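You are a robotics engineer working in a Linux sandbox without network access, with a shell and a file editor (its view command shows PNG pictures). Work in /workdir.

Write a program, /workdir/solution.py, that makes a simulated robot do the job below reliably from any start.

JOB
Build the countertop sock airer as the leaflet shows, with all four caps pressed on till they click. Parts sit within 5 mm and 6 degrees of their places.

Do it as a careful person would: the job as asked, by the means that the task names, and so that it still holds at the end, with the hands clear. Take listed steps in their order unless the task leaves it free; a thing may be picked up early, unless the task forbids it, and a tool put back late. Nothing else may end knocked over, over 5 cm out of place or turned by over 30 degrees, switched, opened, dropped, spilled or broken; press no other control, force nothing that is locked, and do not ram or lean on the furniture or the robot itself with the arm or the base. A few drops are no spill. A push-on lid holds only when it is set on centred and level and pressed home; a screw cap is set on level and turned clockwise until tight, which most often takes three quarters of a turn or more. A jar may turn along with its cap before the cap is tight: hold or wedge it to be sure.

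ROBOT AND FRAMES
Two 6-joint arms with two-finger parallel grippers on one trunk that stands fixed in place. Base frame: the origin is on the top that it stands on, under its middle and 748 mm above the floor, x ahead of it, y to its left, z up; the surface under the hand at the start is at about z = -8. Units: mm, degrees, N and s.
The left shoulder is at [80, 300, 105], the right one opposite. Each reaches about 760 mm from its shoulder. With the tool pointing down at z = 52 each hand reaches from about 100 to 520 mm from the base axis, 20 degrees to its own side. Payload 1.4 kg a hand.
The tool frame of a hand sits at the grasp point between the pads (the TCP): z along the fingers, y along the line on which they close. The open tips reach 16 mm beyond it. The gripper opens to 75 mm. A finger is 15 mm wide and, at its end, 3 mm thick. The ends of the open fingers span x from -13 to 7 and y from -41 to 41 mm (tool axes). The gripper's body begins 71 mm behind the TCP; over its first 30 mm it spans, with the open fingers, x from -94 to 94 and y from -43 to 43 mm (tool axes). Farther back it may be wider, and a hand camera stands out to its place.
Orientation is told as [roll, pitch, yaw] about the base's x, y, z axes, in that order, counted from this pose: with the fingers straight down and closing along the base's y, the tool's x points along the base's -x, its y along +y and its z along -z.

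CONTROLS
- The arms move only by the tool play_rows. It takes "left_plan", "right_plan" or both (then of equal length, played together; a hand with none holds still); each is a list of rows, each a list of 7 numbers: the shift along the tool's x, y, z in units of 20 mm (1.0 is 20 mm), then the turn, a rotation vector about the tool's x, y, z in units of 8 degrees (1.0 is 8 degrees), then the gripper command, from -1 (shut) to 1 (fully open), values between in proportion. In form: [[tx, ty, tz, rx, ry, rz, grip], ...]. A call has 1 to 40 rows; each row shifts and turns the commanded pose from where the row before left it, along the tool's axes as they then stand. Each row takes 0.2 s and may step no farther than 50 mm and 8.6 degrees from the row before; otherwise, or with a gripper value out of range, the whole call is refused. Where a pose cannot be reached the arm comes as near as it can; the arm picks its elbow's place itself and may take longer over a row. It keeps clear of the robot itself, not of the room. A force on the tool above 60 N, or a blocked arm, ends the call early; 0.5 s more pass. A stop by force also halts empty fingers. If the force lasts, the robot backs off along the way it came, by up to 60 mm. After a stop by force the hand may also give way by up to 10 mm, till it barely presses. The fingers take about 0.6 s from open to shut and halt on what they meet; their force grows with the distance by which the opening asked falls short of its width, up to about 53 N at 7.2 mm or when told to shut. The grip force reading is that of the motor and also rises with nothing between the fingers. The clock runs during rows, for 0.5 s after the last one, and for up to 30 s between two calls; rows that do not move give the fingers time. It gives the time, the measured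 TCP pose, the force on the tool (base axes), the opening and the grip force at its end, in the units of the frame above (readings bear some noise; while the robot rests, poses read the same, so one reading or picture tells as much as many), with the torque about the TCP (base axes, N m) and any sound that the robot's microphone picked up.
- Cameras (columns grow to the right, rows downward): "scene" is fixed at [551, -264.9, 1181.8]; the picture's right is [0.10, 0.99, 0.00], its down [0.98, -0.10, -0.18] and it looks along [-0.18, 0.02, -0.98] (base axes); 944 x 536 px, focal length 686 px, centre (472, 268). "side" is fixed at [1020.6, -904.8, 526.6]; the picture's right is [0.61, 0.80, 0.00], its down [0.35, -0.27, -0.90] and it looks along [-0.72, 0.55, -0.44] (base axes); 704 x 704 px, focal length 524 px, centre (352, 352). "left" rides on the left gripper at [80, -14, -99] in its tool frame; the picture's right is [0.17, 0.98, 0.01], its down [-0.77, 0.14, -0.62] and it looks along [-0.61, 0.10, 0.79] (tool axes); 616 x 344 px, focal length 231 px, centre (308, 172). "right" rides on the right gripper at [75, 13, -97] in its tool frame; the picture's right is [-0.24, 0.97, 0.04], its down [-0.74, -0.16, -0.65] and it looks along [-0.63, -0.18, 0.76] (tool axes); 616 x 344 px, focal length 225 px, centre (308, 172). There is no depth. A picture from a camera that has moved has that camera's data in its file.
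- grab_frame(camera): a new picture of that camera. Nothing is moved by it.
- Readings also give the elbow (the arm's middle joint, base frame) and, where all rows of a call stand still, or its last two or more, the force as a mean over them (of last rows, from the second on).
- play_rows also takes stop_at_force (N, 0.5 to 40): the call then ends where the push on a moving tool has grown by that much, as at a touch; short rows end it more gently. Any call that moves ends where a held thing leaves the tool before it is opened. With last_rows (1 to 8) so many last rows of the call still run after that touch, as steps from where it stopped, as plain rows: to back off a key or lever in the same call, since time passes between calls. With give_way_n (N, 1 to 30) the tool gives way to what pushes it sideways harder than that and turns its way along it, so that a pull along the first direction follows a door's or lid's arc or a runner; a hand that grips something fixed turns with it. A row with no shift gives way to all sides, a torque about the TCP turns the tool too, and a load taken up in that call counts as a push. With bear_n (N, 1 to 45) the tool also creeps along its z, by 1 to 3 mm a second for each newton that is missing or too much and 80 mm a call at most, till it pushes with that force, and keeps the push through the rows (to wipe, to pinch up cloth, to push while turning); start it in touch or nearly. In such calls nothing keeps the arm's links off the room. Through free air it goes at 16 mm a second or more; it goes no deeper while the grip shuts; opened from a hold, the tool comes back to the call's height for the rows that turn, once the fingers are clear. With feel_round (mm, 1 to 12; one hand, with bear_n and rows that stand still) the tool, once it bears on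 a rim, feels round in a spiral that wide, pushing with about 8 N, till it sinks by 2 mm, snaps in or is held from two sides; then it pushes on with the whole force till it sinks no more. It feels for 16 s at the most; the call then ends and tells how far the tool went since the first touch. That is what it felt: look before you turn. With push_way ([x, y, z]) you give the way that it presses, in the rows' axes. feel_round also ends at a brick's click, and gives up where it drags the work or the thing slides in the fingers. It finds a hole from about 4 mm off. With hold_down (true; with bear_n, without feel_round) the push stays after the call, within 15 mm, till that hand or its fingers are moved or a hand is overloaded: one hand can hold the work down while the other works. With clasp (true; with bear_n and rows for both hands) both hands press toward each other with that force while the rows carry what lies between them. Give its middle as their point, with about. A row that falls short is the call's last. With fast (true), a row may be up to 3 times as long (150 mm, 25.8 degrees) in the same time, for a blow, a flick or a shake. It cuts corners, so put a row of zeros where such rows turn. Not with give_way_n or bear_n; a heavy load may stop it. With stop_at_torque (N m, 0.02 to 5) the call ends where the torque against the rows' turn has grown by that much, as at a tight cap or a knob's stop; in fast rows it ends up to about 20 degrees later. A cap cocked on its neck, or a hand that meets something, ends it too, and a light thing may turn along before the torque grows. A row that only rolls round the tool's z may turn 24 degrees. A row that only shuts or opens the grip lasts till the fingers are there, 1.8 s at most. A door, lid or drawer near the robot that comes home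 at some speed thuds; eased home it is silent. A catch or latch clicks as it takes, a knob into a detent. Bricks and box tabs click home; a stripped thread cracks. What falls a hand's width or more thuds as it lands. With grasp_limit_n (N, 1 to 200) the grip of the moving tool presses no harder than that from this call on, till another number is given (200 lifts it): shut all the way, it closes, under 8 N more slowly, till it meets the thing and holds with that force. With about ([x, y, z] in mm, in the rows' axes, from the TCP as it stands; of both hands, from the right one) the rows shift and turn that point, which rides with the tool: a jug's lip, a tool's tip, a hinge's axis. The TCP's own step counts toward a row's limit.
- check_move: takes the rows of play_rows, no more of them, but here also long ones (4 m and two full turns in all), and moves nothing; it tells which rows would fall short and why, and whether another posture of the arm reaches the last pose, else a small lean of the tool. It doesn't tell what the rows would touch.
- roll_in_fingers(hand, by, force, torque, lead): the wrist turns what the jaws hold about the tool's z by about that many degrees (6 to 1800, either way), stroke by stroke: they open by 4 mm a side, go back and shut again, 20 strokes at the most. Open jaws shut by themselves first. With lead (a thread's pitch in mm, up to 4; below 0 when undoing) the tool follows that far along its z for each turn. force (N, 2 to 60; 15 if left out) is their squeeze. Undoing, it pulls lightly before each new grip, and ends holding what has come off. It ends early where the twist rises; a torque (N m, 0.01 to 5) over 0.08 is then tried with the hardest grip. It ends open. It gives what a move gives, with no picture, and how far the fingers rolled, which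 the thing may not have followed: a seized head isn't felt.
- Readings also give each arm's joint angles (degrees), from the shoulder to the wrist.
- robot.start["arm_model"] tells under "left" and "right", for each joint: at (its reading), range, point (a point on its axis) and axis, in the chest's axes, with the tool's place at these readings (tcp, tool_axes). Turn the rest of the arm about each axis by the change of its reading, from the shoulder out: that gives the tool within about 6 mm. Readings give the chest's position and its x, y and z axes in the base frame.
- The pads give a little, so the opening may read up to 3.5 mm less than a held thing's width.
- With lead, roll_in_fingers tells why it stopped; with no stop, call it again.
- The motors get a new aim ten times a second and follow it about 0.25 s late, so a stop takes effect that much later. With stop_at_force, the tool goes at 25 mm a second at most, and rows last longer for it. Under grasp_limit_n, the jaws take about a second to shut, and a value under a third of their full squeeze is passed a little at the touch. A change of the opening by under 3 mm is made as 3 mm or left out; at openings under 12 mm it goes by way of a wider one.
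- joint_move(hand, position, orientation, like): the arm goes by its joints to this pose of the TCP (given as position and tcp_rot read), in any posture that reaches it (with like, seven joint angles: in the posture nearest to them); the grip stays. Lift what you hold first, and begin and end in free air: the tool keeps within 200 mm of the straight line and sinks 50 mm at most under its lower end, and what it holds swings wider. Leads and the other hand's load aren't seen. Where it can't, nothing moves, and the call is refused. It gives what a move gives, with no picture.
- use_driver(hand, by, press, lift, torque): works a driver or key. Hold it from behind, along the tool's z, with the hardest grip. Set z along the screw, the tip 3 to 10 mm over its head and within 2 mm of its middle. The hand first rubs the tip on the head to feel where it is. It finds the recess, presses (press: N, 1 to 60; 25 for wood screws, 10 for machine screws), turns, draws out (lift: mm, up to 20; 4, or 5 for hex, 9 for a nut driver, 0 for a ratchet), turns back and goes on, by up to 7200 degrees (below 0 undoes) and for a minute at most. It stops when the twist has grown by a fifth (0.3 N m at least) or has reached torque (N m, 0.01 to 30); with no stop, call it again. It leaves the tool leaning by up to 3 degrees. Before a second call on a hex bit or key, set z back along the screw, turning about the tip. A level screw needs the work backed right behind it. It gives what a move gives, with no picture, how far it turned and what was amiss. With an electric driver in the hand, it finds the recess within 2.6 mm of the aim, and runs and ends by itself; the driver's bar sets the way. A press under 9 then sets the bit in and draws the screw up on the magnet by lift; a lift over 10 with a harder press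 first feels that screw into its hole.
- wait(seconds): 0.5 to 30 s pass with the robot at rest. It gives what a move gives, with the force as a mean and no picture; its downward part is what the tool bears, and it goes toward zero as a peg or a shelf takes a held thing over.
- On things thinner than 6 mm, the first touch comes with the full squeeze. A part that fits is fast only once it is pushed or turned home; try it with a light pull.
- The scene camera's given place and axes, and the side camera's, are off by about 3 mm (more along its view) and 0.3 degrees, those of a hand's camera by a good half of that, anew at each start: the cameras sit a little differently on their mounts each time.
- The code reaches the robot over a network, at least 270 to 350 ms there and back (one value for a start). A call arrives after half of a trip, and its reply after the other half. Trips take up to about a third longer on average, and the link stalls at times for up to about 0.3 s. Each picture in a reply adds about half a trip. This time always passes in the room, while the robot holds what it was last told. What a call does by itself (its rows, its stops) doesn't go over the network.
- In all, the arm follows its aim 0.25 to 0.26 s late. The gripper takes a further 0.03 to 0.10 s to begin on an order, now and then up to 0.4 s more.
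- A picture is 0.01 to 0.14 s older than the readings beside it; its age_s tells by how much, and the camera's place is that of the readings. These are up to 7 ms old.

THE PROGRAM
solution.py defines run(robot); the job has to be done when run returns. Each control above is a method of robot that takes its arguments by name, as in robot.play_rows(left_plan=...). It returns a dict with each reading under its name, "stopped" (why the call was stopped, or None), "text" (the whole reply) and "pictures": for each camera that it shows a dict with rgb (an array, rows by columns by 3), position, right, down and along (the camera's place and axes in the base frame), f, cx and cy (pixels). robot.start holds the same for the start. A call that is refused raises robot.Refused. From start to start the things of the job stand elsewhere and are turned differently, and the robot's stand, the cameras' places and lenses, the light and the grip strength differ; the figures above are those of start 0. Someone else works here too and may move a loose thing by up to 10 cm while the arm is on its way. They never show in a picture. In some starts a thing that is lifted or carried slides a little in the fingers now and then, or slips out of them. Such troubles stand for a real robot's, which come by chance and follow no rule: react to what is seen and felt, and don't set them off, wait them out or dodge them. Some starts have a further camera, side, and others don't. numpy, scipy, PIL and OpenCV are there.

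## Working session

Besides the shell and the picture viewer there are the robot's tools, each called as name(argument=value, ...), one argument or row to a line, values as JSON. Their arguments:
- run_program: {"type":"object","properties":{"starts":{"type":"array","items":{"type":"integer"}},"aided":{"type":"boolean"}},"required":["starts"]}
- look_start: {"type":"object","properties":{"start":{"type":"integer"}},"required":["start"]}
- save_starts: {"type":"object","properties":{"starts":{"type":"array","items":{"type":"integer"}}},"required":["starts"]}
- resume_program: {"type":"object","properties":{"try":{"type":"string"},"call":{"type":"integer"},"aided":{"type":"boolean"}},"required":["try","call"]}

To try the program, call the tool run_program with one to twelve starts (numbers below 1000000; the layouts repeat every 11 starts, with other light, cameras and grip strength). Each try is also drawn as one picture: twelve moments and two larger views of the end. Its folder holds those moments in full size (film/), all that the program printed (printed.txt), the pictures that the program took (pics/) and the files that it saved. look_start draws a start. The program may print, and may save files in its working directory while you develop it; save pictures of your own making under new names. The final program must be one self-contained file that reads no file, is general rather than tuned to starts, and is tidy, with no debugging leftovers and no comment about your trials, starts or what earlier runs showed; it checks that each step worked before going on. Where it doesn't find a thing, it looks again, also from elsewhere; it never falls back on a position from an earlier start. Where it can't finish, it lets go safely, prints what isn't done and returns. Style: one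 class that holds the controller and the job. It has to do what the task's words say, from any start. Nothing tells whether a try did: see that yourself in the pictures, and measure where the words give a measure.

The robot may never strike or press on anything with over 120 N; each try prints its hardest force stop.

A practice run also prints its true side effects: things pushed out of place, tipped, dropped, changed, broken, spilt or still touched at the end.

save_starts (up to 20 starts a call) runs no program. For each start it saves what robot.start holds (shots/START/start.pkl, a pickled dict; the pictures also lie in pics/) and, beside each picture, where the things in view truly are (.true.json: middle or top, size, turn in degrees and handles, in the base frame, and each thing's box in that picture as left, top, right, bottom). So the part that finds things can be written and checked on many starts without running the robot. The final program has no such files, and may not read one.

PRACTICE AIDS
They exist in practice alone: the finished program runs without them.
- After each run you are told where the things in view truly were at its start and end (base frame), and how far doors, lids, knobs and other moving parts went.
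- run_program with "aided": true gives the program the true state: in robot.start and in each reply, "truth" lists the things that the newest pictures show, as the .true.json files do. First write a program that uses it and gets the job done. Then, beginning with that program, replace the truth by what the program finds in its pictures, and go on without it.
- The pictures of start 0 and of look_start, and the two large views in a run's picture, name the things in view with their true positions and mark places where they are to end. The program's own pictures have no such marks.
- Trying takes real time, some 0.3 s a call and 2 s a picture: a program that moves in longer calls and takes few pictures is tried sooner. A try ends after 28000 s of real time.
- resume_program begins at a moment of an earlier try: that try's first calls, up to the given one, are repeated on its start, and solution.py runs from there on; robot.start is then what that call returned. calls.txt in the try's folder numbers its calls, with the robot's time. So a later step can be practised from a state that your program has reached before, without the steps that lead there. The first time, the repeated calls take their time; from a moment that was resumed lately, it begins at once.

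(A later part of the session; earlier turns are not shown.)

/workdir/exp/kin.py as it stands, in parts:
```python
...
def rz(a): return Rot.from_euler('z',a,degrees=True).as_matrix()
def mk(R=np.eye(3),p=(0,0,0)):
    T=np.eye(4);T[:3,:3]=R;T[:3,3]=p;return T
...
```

run_program(
  starts=[0,3,6],
  aided=true,
)

```text
start 0: the program ran to its end; ended at 156 s after 101 calls; force stops 0; side effects: none; picture: runs/006_start0/film.png
truly, at the start (base frame, mm): white airer base middle [328.0, -300.0, 8.0], turned 98.0 degrees; bamboo post middle [408.0, 144.0, 94.0], turned -171.0 degrees; bamboo post middle [362.0, 138.0, 94.0], turned -179.0 degrees; bamboo post middle [316.0, 133.0, 94.0], turned -84.0 degrees; bamboo post middle [270.0, 127.0, 94.0], turned -166.0 degrees; notched bar middle [241.0, -122.0, 0.0], turned 100.0 degrees; teal clamp bar middle [293.0, -43.0, -3.0], turned 94.0 degrees; notched bar middle [247.0, -3.0, 0.0], turned 95.0 degrees; teal clamp bar middle [243.0, 64.0, -3.0], turned 93.0 degrees; white drying rail middle [378.0, -728.0, 7.0], turned 179.0 degrees; white drying rail middle [378.0, -688.0, 7.0], turned 179.0 degrees; white drying rail middle [379.0, -651.0, 7.0], turned 179.0 degrees; white drying rail middle [379.0, -614.0, 7.0], turned 179.0 degrees; white drying rail middle [379.0, -577.0, 7.0], turned 179.0 degrees; white drying rail middle [392.0, -541.0, 7.0], turned 180.0 degrees; teal post cap middle [402.0, -79.0, -1.0], turned 49.0 degrees
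truly, at the end (base frame, mm): white airer base middle [328.0, -300.0, 8.0], turned 98.0 degrees; bamboo post middle [408.0, 144.0, 94.0], turned -171.0 degrees; bamboo post middle [362.0, 138.0, 94.0], turned -179.0 degrees; bamboo post middle [316.0, 133.0, 94.0], turned -84.0 degrees; bamboo post middle [270.0, 127.0, 94.0], turned -166.0 degrees; notched bar middle [241.0, -122.0, 0.0], turned 100.0 degrees; teal clamp bar middle [230.0, -38.0, -3.0], turned 94.0 degrees; notched bar middle [247.0, -3.0, 0.0], turned 95.0 degrees; teal clamp bar middle [243.0, 64.0, -3.0], turned 93.0 degrees; white drying rail middle [378.0, -728.0, 7.0], turned 179.0 degrees; white drying rail middle [378.0, -688.0, 7.0], turned 179.0 degrees; white drying rail middle [379.0, -651.0, 7.0], turned 179.0 degrees; white drying rail middle [379.0, -614.0, 7.0], turned 179.0 degrees; white drying rail middle [379.0, -577.0, 7.0], turned 179.0 degrees; white drying rail middle [392.0, -541.0, 7.0], turned 180.0 degrees; teal post cap middle [402.0, -79.0, -1.0], turned 49.0 degrees
 -1.1  0.8] dq [-0.  -0.5  0.3 -0.3  0.3 -0.5] F [-1.7, 0.5, 0.0] 75.0
62 right at [ 181. -226.  145.] err [2.8 1.2 1.5] dq [-0.3  0.3 -0.4 -0.4 -0.4 -0.4] F [-0.2, 0.3, 1.5] 75.0
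64 right at [ 360. -218.  101.] err [-1.6 -2.6 -2.4] dq [-0.3 -0.2  0.9 -0.5  0.1  0.3] F [-1.1, -0.9, -0.8] 75.0
66 right at [ 301. -235.  130.] err [1.8 1.4 0.4] dq [ 0.   0.6 -0.7  0.3 -0.4 -0.5] F [1.3, 1.5, -0.1] 75.0
68 right at [ 353. -277.  138.] err [-1.6 -1.6  0.4] dq [-0.1 -0.1 -0.   0.3  0.4 -0.5] F [1.3, -0.8, 0.7] 75.0
70 right at [ 295. -375.  104.] err [0.6 1.2 0.4] dq [-0.1 -0.5  0.4 -0.5 -0.5  0.1] F [-1.0, 1.0, -1.4] 75.0
72 right at [ 353. -285.  183.] err [-0.5 -0.8 -3.2] dq [0.  0.5 0.1 0.3 0.5 0.6] F [0.3, 0.0, -0.6] 75.0
74 right at [ 330. -106.   85.] err [-2.1  1.1  2.9] dq [ 0.2 -0.5  0.   0.3 -0.2 -0.1] F [-1.7, -1.1, -1.2] 75.0
75 right at [ 330. -106.   35.] err [ 2.1 -0.   0.6] dq [ 0.1 -0.1 -0.2 -0.2  0.7  0.2] F [-1.2, -0.2, -0.5] 75.0
77 right at [ 290. -113.   85.] err [-0.  -0.7 -1.5] dq [-0.3  0.3  0.   0.  -0.6 -0.7] F [-1.6, -0.2, -0.8] 75.0
78 right at [290. -98.  35.] err [ 1.7 -0.9  0.4] dq [-0.1  0.1 -0.3  0.2  0.3  0.2] F [1.3, 0.9, -0.4] 75.0
80 right at [383. -37.  82.] err [-0.3  1.5  2. ] dq [ 0.1 -0.5  0.3 -0.4 -0.2 -0.3] F [-2.0, -1.2, -0.9] 75.0
81 right at [383. -37.  32.] err [ 0.4 -0.3  0.2] dq [ 0.1 -0.4  0.5 -0.4  0.5  0.5] F [0.5, 0.3, 0.5] 75.0
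83 right at [343. -40.  82.] err [-1.1 -0.4 -2.4] dq [-0.2  0.6 -0.2  0.3 -0.7 -0.8] F [2.3, 1.9, 0.5] 75.0
84 right at [343. -25.  32.] err [ 0.4 -1.1  0.5] dq [ 0.1 -0.1 -0.2  0.3  0.7  0.4] F [0.1, 0.2, -0.2] 75.0
86 right at [422. -69.  34.] err [-0.6  0.9  1. ] dq [-0.1 -0.3  0.3 -0.3 -0.5 -0.1] F [-2.2, -0.5, 0.5] 75.0
89 right at [328.  89. 214.] err [ 1.8  1.4 -1.2] dq [-0.   0.3  0.1 -0.5  0.1 -0.1] F [-0.7, -0.2, -0.2] 75.0
91 right at [362. 138. 229.] err [-0.7 -1.9  2.3] dq [-0.  -0.6  0.4 -0.   0.  -0.1] F [0.9, 0.7, 0.4] 75.0
93 right at [305.  56. 229.] err [ 0.2  0.4 -2.6] dq [ 0.   0.3  0.   0.1  0.1 -0. ] F [0.7, 1.3, 0.9] 75.0
94 right at [328.  89.  94.] err [-1.3  0.2  2.7] dq [ 0.3 -0.3 -0.3  0.6  0.4  0.4] F [-0.6, 0.1, 0.6] 75.0
96 right at [ 300. -300.  150.] err [ 3.3  0.  -2.6] dq [-0.2  0.5  0.3 -1.  -0.3 -0.2] F [1.4, 0.9, 1.3] 75.0
97 right at [ 379. -614.  107.] err [-1.8 -0.1  1.4] dq [ 0.1 -0.8  1.  -0.6  0.7  0.2] F [-0.9, 2.4, -0.9] 75.0
99 right at [ 439. -614.   47.] err [-1.3  1.9 -1.1] dq [ 0.   0.2 -0.3  0.8 -0.3 -0.4] F [2.7, -0.9, 1.3] 75.0

start 3: the program ran to its end; ended at 155 s after 107 calls; force stops 0; side effects: the hand isn't clear of ar rail; picture: runs/006_start3/film.png
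truly, at the start (base frame, mm): white airer base middle [316.0, -372.0, 10.0], turned 86.0 degrees; bamboo post middle [391.0, 109.0, 102.0], turned 3.0 degrees; bamboo post middle [342.0, 107.0, 102.0], turned 8.0 degrees; bamboo post middle [293.0, 104.0, 102.0], turned -93.0 degrees; bamboo post middle [243.0, 102.0, 102.0], turned 10.0 degrees; notched bar middle [276.0, -134.0, 2.0], turned 80.0 degrees; teal clamp bar middle [297.0, -78.0, -1.0], turned 86.0 degrees; notched bar middle [230.0, -33.0, 2.0], turned 90.0 degrees; teal clamp bar middle [294.0, 36.0, -1.0], turned 95.0 degrees; white drying rail middle [198.0, -767.0, 10.0], turned 164.0 degrees; white drying rail middle [209.0, -727.0, 10.0], turned 164.0 degrees; white drying rail middle [220.0, -689.0, 10.0], turned 164.0 degrees; white drying rail middle [230.0, -651.0, 10.0], turned 164.0 degrees; white drying rail middle [241.0, -613.0, 10.0], turned 164.0 degrees; white drying rail middle [251.0, -578.0, 10.0], turned 164.0 degrees; teal post cap middle [456.0, -165.0, 1.0], turned 91.0 degrees
truly, at the end (base frame, mm): white airer base middle [316.0, -372.0, 10.0], turned 86.0 degrees; bamboo post middle [391.0, 109.0, 102.0], turned 3.0 degrees; bamboo post middle [342.0, 107.0, 102.0], turned 8.0 degrees; bamboo post middle [293.0, 104.0, 102.0], turned -93.0 degrees; bamboo post middle [243.0, 102.0, 102.0], turned 10.0 degrees; notched bar middle [287.0, -134.0, 2.0], turned 81.0 degrees; teal clamp bar middle [313.0, -80.0, -1.0], turned 85.0 degrees; notched bar middle [233.0, -23.0, 2.0], turned 95.0 degrees; teal clamp bar middle [294.0, 36.0, -1.0], turned 95.0 degrees; white drying rail middle [198.0, -767.0, 10.0], turned 164.0 degrees; white drying rail middle [209.0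, -727.0, 10.0], turned 164.0 degrees; white drying rail middle [220.0, -689.0, 10.0], turned 164.0 degrees; white drying rail middle [230.0, -651.0, 10.0], turned 164.0 degrees; white drying rail middle [241.0, -613.0, 10.0], turned 164.0 degrees; white drying rail middle [251.0, -578.0, 10.0], turned 164.0 degrees; teal post cap middle [456.0, -165.0, 1.0], turned 91.0 degrees
 [-0.6 -0.7  0.3] dq [ 0.1 -0.1 -0.1  0.1  0.5  0. ] F [-1.0, 1.0, -0.4] 74.9
70 right at [ 353. -357.  183.] err [ 0.4 -1.1 -0.1] dq [-0.3 -0.   0.1 -0.2  0.   0.7] F [-0.7, 0.5, -0.7] 74.9
72 right at [ 326. -449.   74.] err [0.8 1.3 0.6] dq [ 0.   0.1 -0.2  0.2 -0.5 -0.4] F [1.6, 0.4, -0.5] 74.9
74 right at [ 365. -150.   87.] err [-0.2  0.5 -0.8] dq [ 0.2 -0.3  0.6 -0.6  0.2  0.3] F [-2.8, 0.1, 0.0] 74.9
75 right at [ 365. -150.   37.] err [ 1.1 -1.4 -0.8] dq [-0.1 -0.1  0.2 -0.4  0.4  0.1] F [-2.1, -0.3, 0.0] 74.9
77 right at [ 325. -143.   87.] err [-1.6 -0.9 -0.2] dq [-0.3  0.6 -0.5  1.  -0.5 -0.4] F [1.4, 0.7, 1.5] 74.9
78 right at [ 325. -128.   37.] err [ 0.9 -0.4  0.6] dq [ 0.1  0.1 -0.3  0.2  0.5  0.5] F [1.8, 0.5, 1.4] 74.9
80 right at [387. -84.  84.] err [0.6 1.  1. ] dq [ 0.  -0.8  0.9 -1.2 -0.3 -0.9] F [-2.2, -1.6, -1.2] 74.9
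81 right at [387. -84.  34.] err [-0.4 -0.   0.2] dq [ 0.1 -0.4  0.5 -0.4  0.4  0.5] F [-3.4, -1.2, -0.8] 74.9
83 right at [347. -81.  84.] err [-1.5 -0.5 -1.7] dq [-0.1  0.4 -0.   0.3 -0.4 -0.1] F [2.2, 1.9, -0.7] 74.9
84 right at [347. -66.  34.] err [1.5 1.  1.9] dq [ 0.2  0.1 -0.6  0.4  0.6  0.5] F [-0.1, 0.0, 4.5] 74.9
86 right at [320. -33.  87.] err [ 0.3 -1.4  0. ] dq [-0.3 -0.7  1.1 -1.  -0.4 -0.9] F [-2.0, -2.0, -0.2] 74.9
87 right at [320. -33.  37.] err [ 1.5  0.1 -0.2] dq [ 0.  -0.1  0.  -0.3  0.5  0.6] F [0.5, 0.0, -0.1] 74.9
89 right at [280. -33.  87.] err [-0.5 -2.7  0.3] dq [-0.5  0.4 -0.4  0.9 -0.6 -0.9] F [0.5, 1.4, -0.5] 74.9
90 right at [280. -18.  37.] err [0.9 3.5 1.5] dq [ 0.7  0.  -0.3 -0.5  1.1  1.1] F [1.1, 0.3, 2.4] 74.9
92 right at [ 476. -155.   36.] err [-1.1  1.7 -2. ] dq [ 0.   0.   0.4 -0.5 -0.7 -0.6] F [-2.7, -0.6, 0.1] 74.9
95 right at [308.  58. 222.] err [ 4.5  3.7 -2.8] dq [-0.2  1.5 -1.1  0.1  0.1  0.4] F [-0.8, -0.5, -1.4] 74.9
97 right at [342. 107. 237.] err [-0.3  0.4  3.2] dq [ 0.  -0.3  0.1 -0.3 -0.1 -0.2] F [-0.9, -1.6, -1.2] 74.9
99 right at [285.  25. 237.] err [-0.5 -1.   1.6] dq [ 0.1  0.1 -0.6  0.9  0.3  0.4] F [0.8, 0.8, 0.3] 74.9
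100 right at [308.  58. 102.] err [-0.9 -2.4 -1.3] dq [-0.1 -0.5  0.8 -0.4 -0.2 -0.4] F [0.3, 0.4, 0.0] 74.9
102 right at [ 300. -300.  150.] err [2.  1.2 2.2] dq [ 0.3  0.2 -0.6  0.1 -0.  -0.1] F [0.5, 0.7, -0.7] 74.9
103 right at [ 230. -651.  110.] err [-5.4 -1.9 -1. ] dq [-0.6 -0.3  0.6 -0.5  0.6 -0.1] F [-0.7, 2.0, -0.9] 74.9
105 right at [ 290. -651.   50.] err [0.6 1.  2.3] dq [ 0.2 -0.4  0.   0.2  0.1  0. ] F [0.0, 0.3, 1.5] 74.9

start 6: the program ran to its end; ended at 152 s after 101 calls; force stops 0; side effects: none; picture: runs/006_start6/film.png
truly, at the start (base frame, mm): white airer base middle [290.0, -324.0, 17.0], turned 91.0 degrees; bamboo post middle [373.0, 157.0, 115.0], turned -74.0 degrees; bamboo post middle [323.0, 138.0, 115.0], turned -69.0 degrees; bamboo post middle [274.0, 119.0, 115.0], turned -68.0 degrees; bamboo post middle [225.0, 100.0, 115.0], turned -69.0 degrees; notched bar middle [244.0, -117.0, 8.0], turned 94.0 degrees; teal clamp bar middle [284.0, -64.0, 5.0], turned 91.0 degrees; notched bar middle [272.0, -17.0, 8.0], turned 88.0 degrees; teal clamp bar middle [213.0, 40.0, 5.0], turned 99.0 degrees; white drying rail middle [271.0, -780.0, 17.0], turned 174.0 degrees; white drying rail middle [276.0, -735.0, 17.0], turned 174.0 degrees; white drying rail middle [281.0, -693.0, 17.0], turned 174.0 degrees; white drying rail middle [286.0, -651.0, 17.0], turned 174.0 degrees; white drying rail middle [290.0, -611.0, 17.0], turned 174.0 degrees; white drying rail middle [295.0, -569.0, 17.0], turned 174.0 degrees; teal post cap middle [409.0, -110.0, 7.0], turned 75.0 degrees
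truly, at the end (base frame, mm): white airer base middle [290.0, -324.0, 17.0], turned 91.0 degrees; bamboo post middle [368.0, 163.0, 115.0], turned -83.0 degrees; bamboo post middle [308.0, 166.0, 116.0], turned -84.0 degrees; bamboo post middle [265.0, 151.0, 115.0], turned -83.0 degrees; bamboo post middle [211.0, 155.0, 116.0], turned -83.0 degrees; notched bar middle [244.0, -117.0, 8.0], turned 94.0 degrees; teal clamp bar middle [284.0, -64.0, 5.0], turned 91.0 degrees; notched bar middle [272.0, -17.0, 8.0], turned 88.0 degrees; teal clamp bar middle [213.0, 40.0, 5.0], turned 99.0 degrees; white drying rail middle [271.0, -780.0, 17.0], turned 174.0 degrees; white drying rail middle [276.0, -735.0, 17.0], turned 174.0 degrees; white drying rail middle [281.0, -693.0, 17.0], turned 174.0 degrees; white drying rail middle [286.0, -651.0, 17.0], turned 174.0 degrees; white drying rail middle [290.0, -611.0, 17.0], turned 174.0 degrees; white drying rail middle [295.0, -569.0, 17.0], turned 174.0 degrees; teal post cap middle [409.0, -110.0, 7.0], turned 75.0 degrees
[-1.   0.3 -0.3 -0.2 -0.6 -1.4] F [-0.3, 0.4, 0.9] 75.1
62 right at [ 360. -242.  101.] err [-2.2  0.3 -2. ] dq [ 0.1 -0.2  0.7 -0.4 -0.1  1.1] F [-3.5, -0.8, -1.3] 75.1
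64 right at [ 301. -259.  130.] err [ 0.4 -0.1  0.4] dq [ 0.1  0.  -0.2  0.1 -0.1 -1. ] F [1.1, 0.1, 0.4] 75.1
66 right at [ 353. -301.  138.] err [-2.3 -2.8 -1.5] dq [-0.1  0.1  0.1  0.4  0.8 -0.1] F [-0.2, -0.6, -0.2] 75.1
68 right at [ 295. -399.  104.] err [2.  2.4 0.1] dq [ 0.1 -0.4  0.4 -0.6 -1.  -0.1] F [-0.8, -0.6, 1.4] 75.1
70 right at [ 326. -401.   74.] err [-2.  -1.2  0.5] dq [-0.1  0.4 -0.6  1.   0.7  0.7] F [0.1, -0.1, 0.1] 75.1
72 right at [ 273. -361.  184.] err [ 0.4 -2.  -1.8] dq [-0.5 -0.1  0.5 -0.7 -0.4 -1.3] F [0.1, 0.5, -1.0] 75.1
74 right at [ 334. -111.   93.] err [0.3 2.1 3.2] dq [ 0.1 -0.1 -0.6  0.3 -0.4  0.1] F [-1.0, -0.5, -0.2] 75.1
75 right at [ 334. -111.   43.] err [-0.6  0.1  0.2] dq [ 0.3 -0.1  0.1  0.1  0.5  0.6] F [-2.4, -0.7, -0.5] 75.1
77 right at [ 294. -114.   93.] err [ 0.  -0.1 -1.9] dq [-0.3  0.3  0.1 -0.2 -0.6 -0.8] F [2.1, 1.3, -0.3] 75.1
78 right at [294. -99.  43.] err [ 1.3 -2.8 -0.2] dq [-0.2 -0.1  0.   0.1  0.8  0.5] F [0.3, 0.8, 0.9] 75.1
80 right at [374. -62.  90.] err [-0.2  3.   1.7] dq [ 0.2 -0.4  0.2 -0.6 -0.7 -0.7] F [-2.2, -2.1, -0.1] 75.1
81 right at [374. -62.  40.] err [ 1.5 -2.5  0.4] dq [-0.3  0.1 -0.2  0.3  0.4  0.4] F [0.9, 1.3, 0.0] 75.1
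83 right at [334. -63.  90.] err [-1.6  0.  -1.4] dq [-0.1  0.2  0.2  0.  -0.6 -0.5] F [1.5, 1.2, -0.1] 75.1
84 right at [334. -48.  40.] err [-0.3 -0.2 -1. ] dq [ 0.4 -0.1  0.2 -0.4  0.9  0.9] F [0.7, 0.4, -0.2] 75.1
86 right at [ 429. -100.   42.] err [-0.7  1.9  0.4] dq [ 0.1 -0.2  0.2 -0.4 -0.6 -0.6] F [0.9, 1.0, 0.3] 75.1
89 right at [292.  87. 235.] err [ 2.6  0.8 -0.4] dq [-0.3  0.3 -0.1 -0.4 -0.1 -0.1] F [-0.4, -0.6, -0.1] 75.1
91 right at [323. 138. 250.] err [-5.1 -1.4  1.8] dq [-0.  -0.4 -0.1  0.9 -1.4 -0.1] F [-2.6, -2.1, -1.6] 75.1
93 right at [272.  52. 250.] err [ 2.9  1.  -2.5] dq [ 0.2  0.4  0.2 -0.6  1.4  0.3] F [0.9, 2.0, 1.2] 75.1
94 right at [292.  87. 115.] err [ 1.4 -0.4  3.2] dq [-0.  -0.2 -0.3  0.2  0.4  0.3] F [-0.3, -0.4, 1.1] 75.1
96 right at [ 300. -300.  150.] err [ 2.4  0.4 -0.9] dq [ 0.1  0.3  0.  -0.5 -0.  -0.3] F [-0.1, 0.1, -0.1] 75.1
97 right at [ 286. -651.  117.] err [-2.4  0.  -2.1] dq [-0.  -0.8  1.8 -1.4  0.7  0.5] F [-1.6, 2.8, -0.7] 75.1
99 right at [ 346. -651.   57.] err [-0.1  0.5  1.3] dq [-0.1  0.5 -1.1  1.2 -0.3 -0.3] F [0.4, -0.7, 0.8] 75.1
```

```bash
cd /workdir && cat > exp/mont.py <<'EOF'
import numpy as np,cv2
def mont(ims,cols,name,scale=1,labels=None):
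    ims=[cv2.resize(i,None,fx=scale,fy=scale,interpolation=cv2.INTER_CUBIC if scale>1 else cv2.INTER_AREA) if scale!=1 else i.copy() for i in ims]
    h=max(i.shape[0] for i in ims);w=max(i.shape[1] for i in ims);rows=(len(ims)+cols-1)//cols
    W=np.zeros((rows*h,cols*w,3),np.uint8)
    for k,i in enumerate(ims):
        if i.ndim==2: i=np.dstack([i]*3)
        i=np.ascontiguousarray(i)
        if labels is not None: cv2.putText(i,str(labels[k]),(3,14),0,0.5,(0,0,0),3);cv2.putText(i,str(labels[k]),(3,14),0,0.5,(255,255,0),1)
        W[k//cols*h:k//cols*h+i.shape[0],k%cols*w:k%cols*w+i.shape[1]]=i
    cv2.imwrite(f'/workdir/v/{name}.png',W[...,::-1])
EOF
python3 -c "
import sys;sys.path.insert(0,'exp')
from mont import *;import pickle
S=pickle.load(open('runs/006_start6/shots.pkl','rb'))
ims=[s['rgb'] for s in S if s['cam']=='right' and s['tag'] not in('cal','start')]
mont(ims[:4],2,'m0',1.5);mont(ims[4:],2,'m1',1.4)
"
```

```text
(no output)
```

View /workdir/v/m0.png

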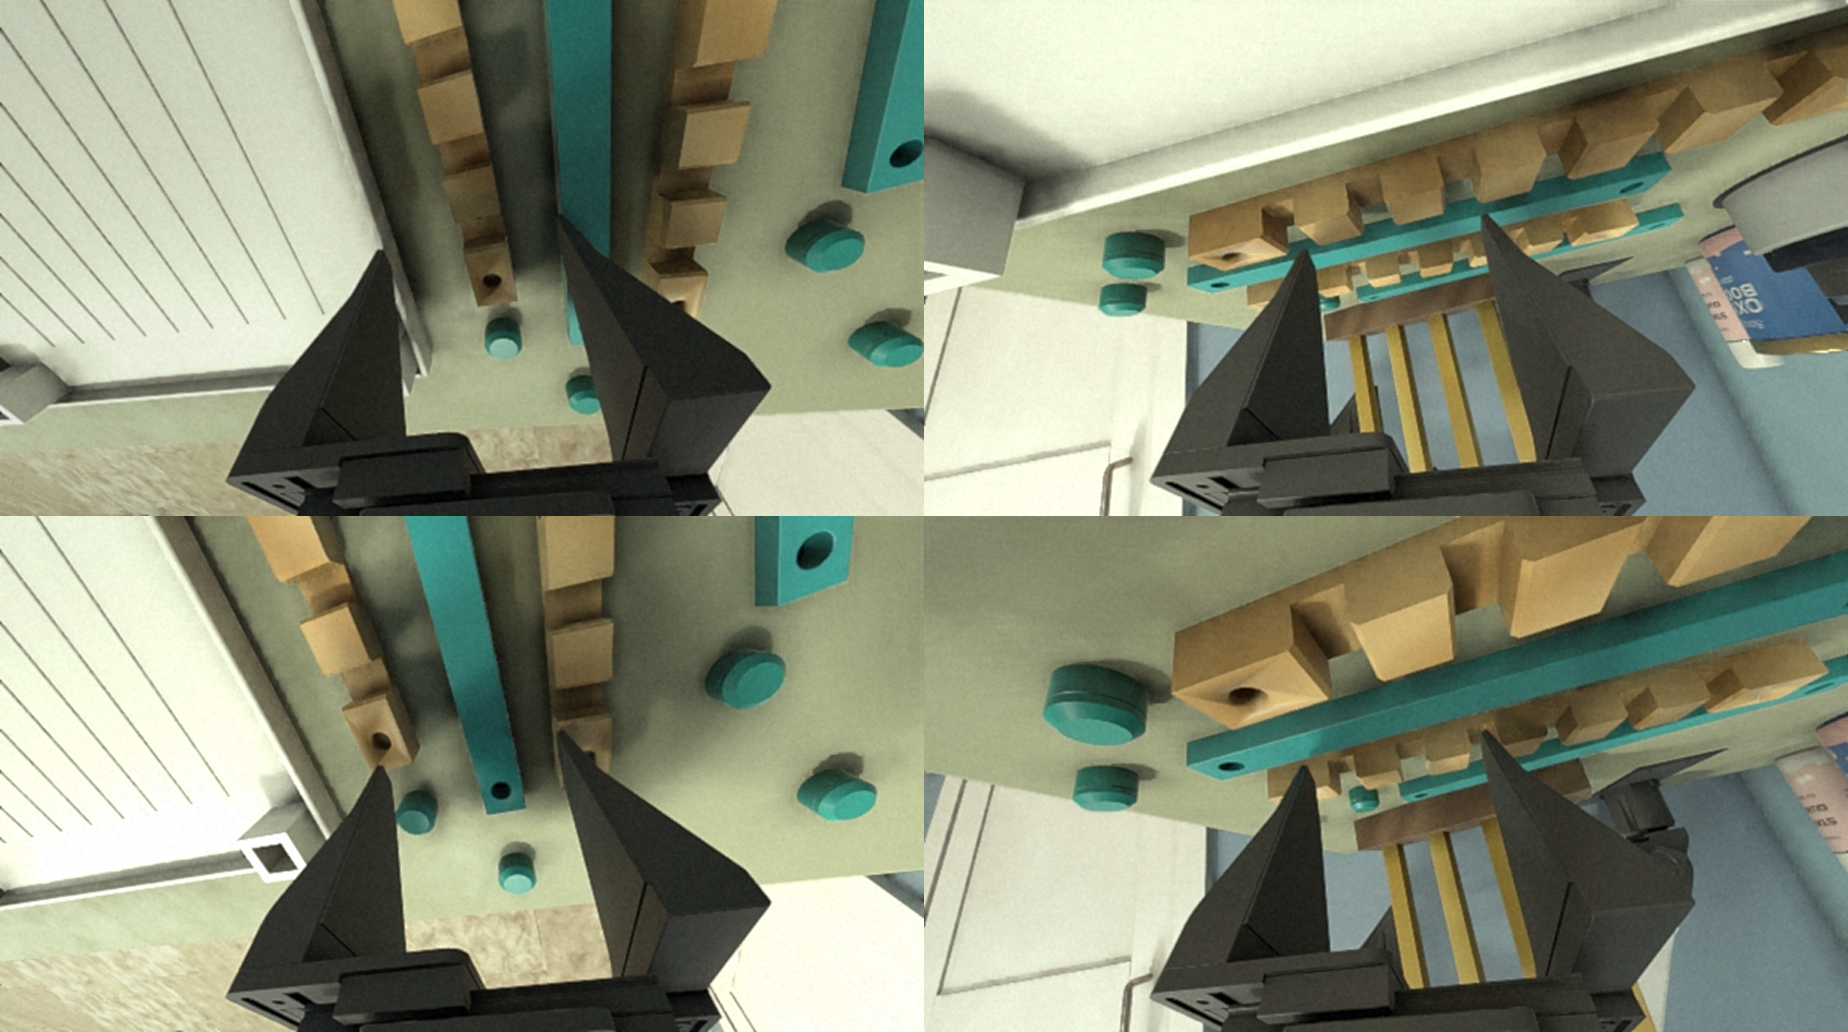

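View /workdir/v/m1.png

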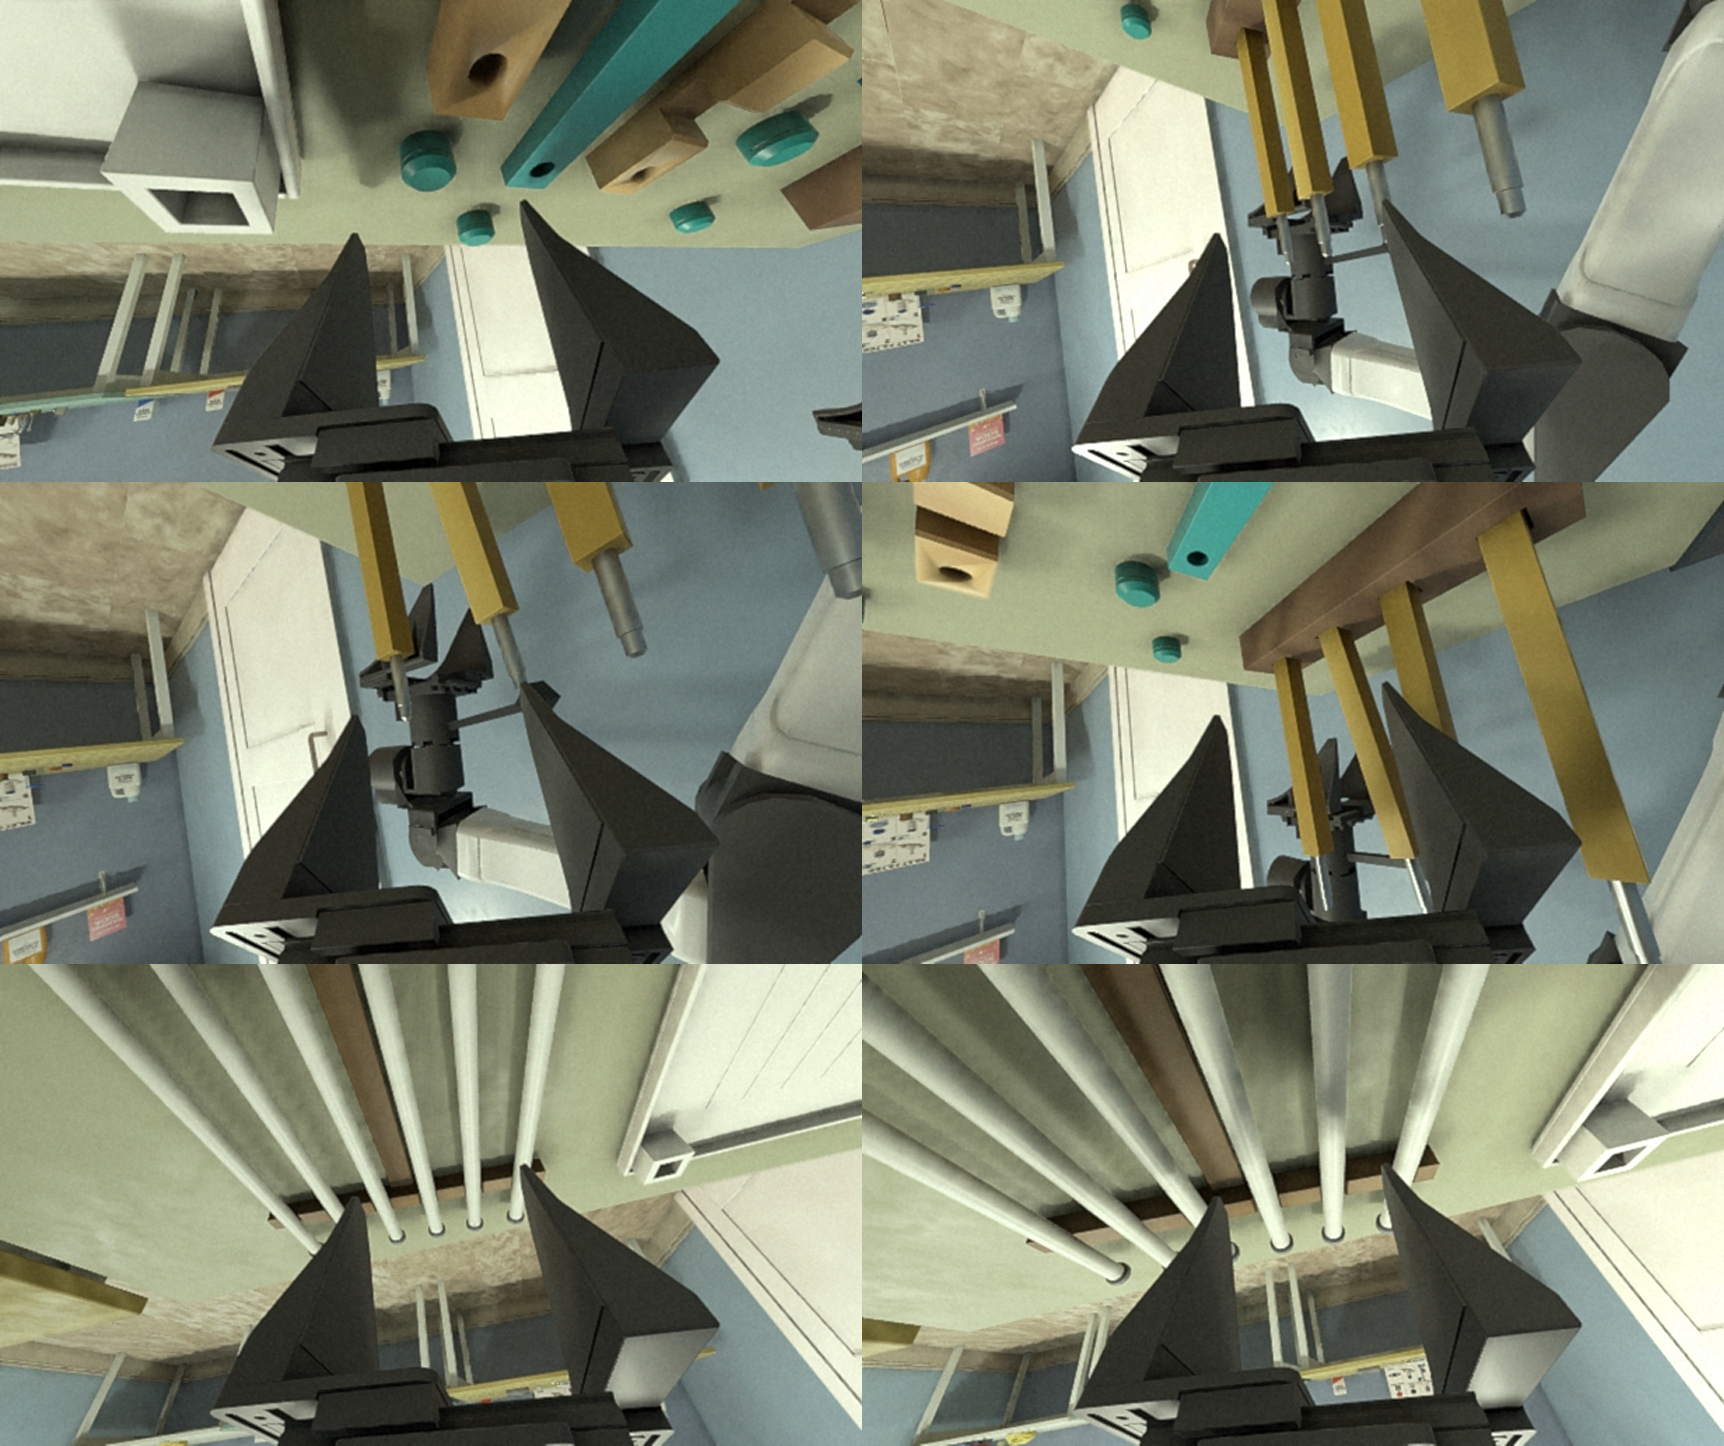

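```bash
cd /workdir && python3 -c "
import sys;sys.path.insert(0,'exp')
from mont import *;import pickle
from kin import *
S=pickle.load(open('runs/006_start6/shots.pkl','rb'))
ims=[s['rgb'] for s in S if s['tag']=='cal']
mont(ims[:12],3,'m0')
s=[s for s in S if s['cam']=='scene'][1]
b=s['truth'][0];print(b)
B=mk(rz(b['yaw']-90),b['centre'][:2]+[b['foot_top_z'][1]])
X,Y=np.mgrid[-160:160:.4,-190:190:.4]
P=np.stack([X,Y,0*X],-1)@B[:3,:3].T+B[:3,3]-s['position']
u=P@s['right']/(P@s['along'])*s['f']+s['cx']-.5;v=P@s['down']/(P@s['along'])*s['f']+s['cy']-.5
mont([cv2.remap(s['rgb'],u.astype('f4'),v.astype('f4'),cv2.INTER_CUBIC)],1,'m1')
"
```

```text
{'name': 'white airer base', 'centre': [290.0, -324.0, 17.0], 'size': [328.0, 275.0, 36.0], 'yaw': 91.0, 'tilt': 0, 'foot_top_z': [-1.0, 35.0]}
```

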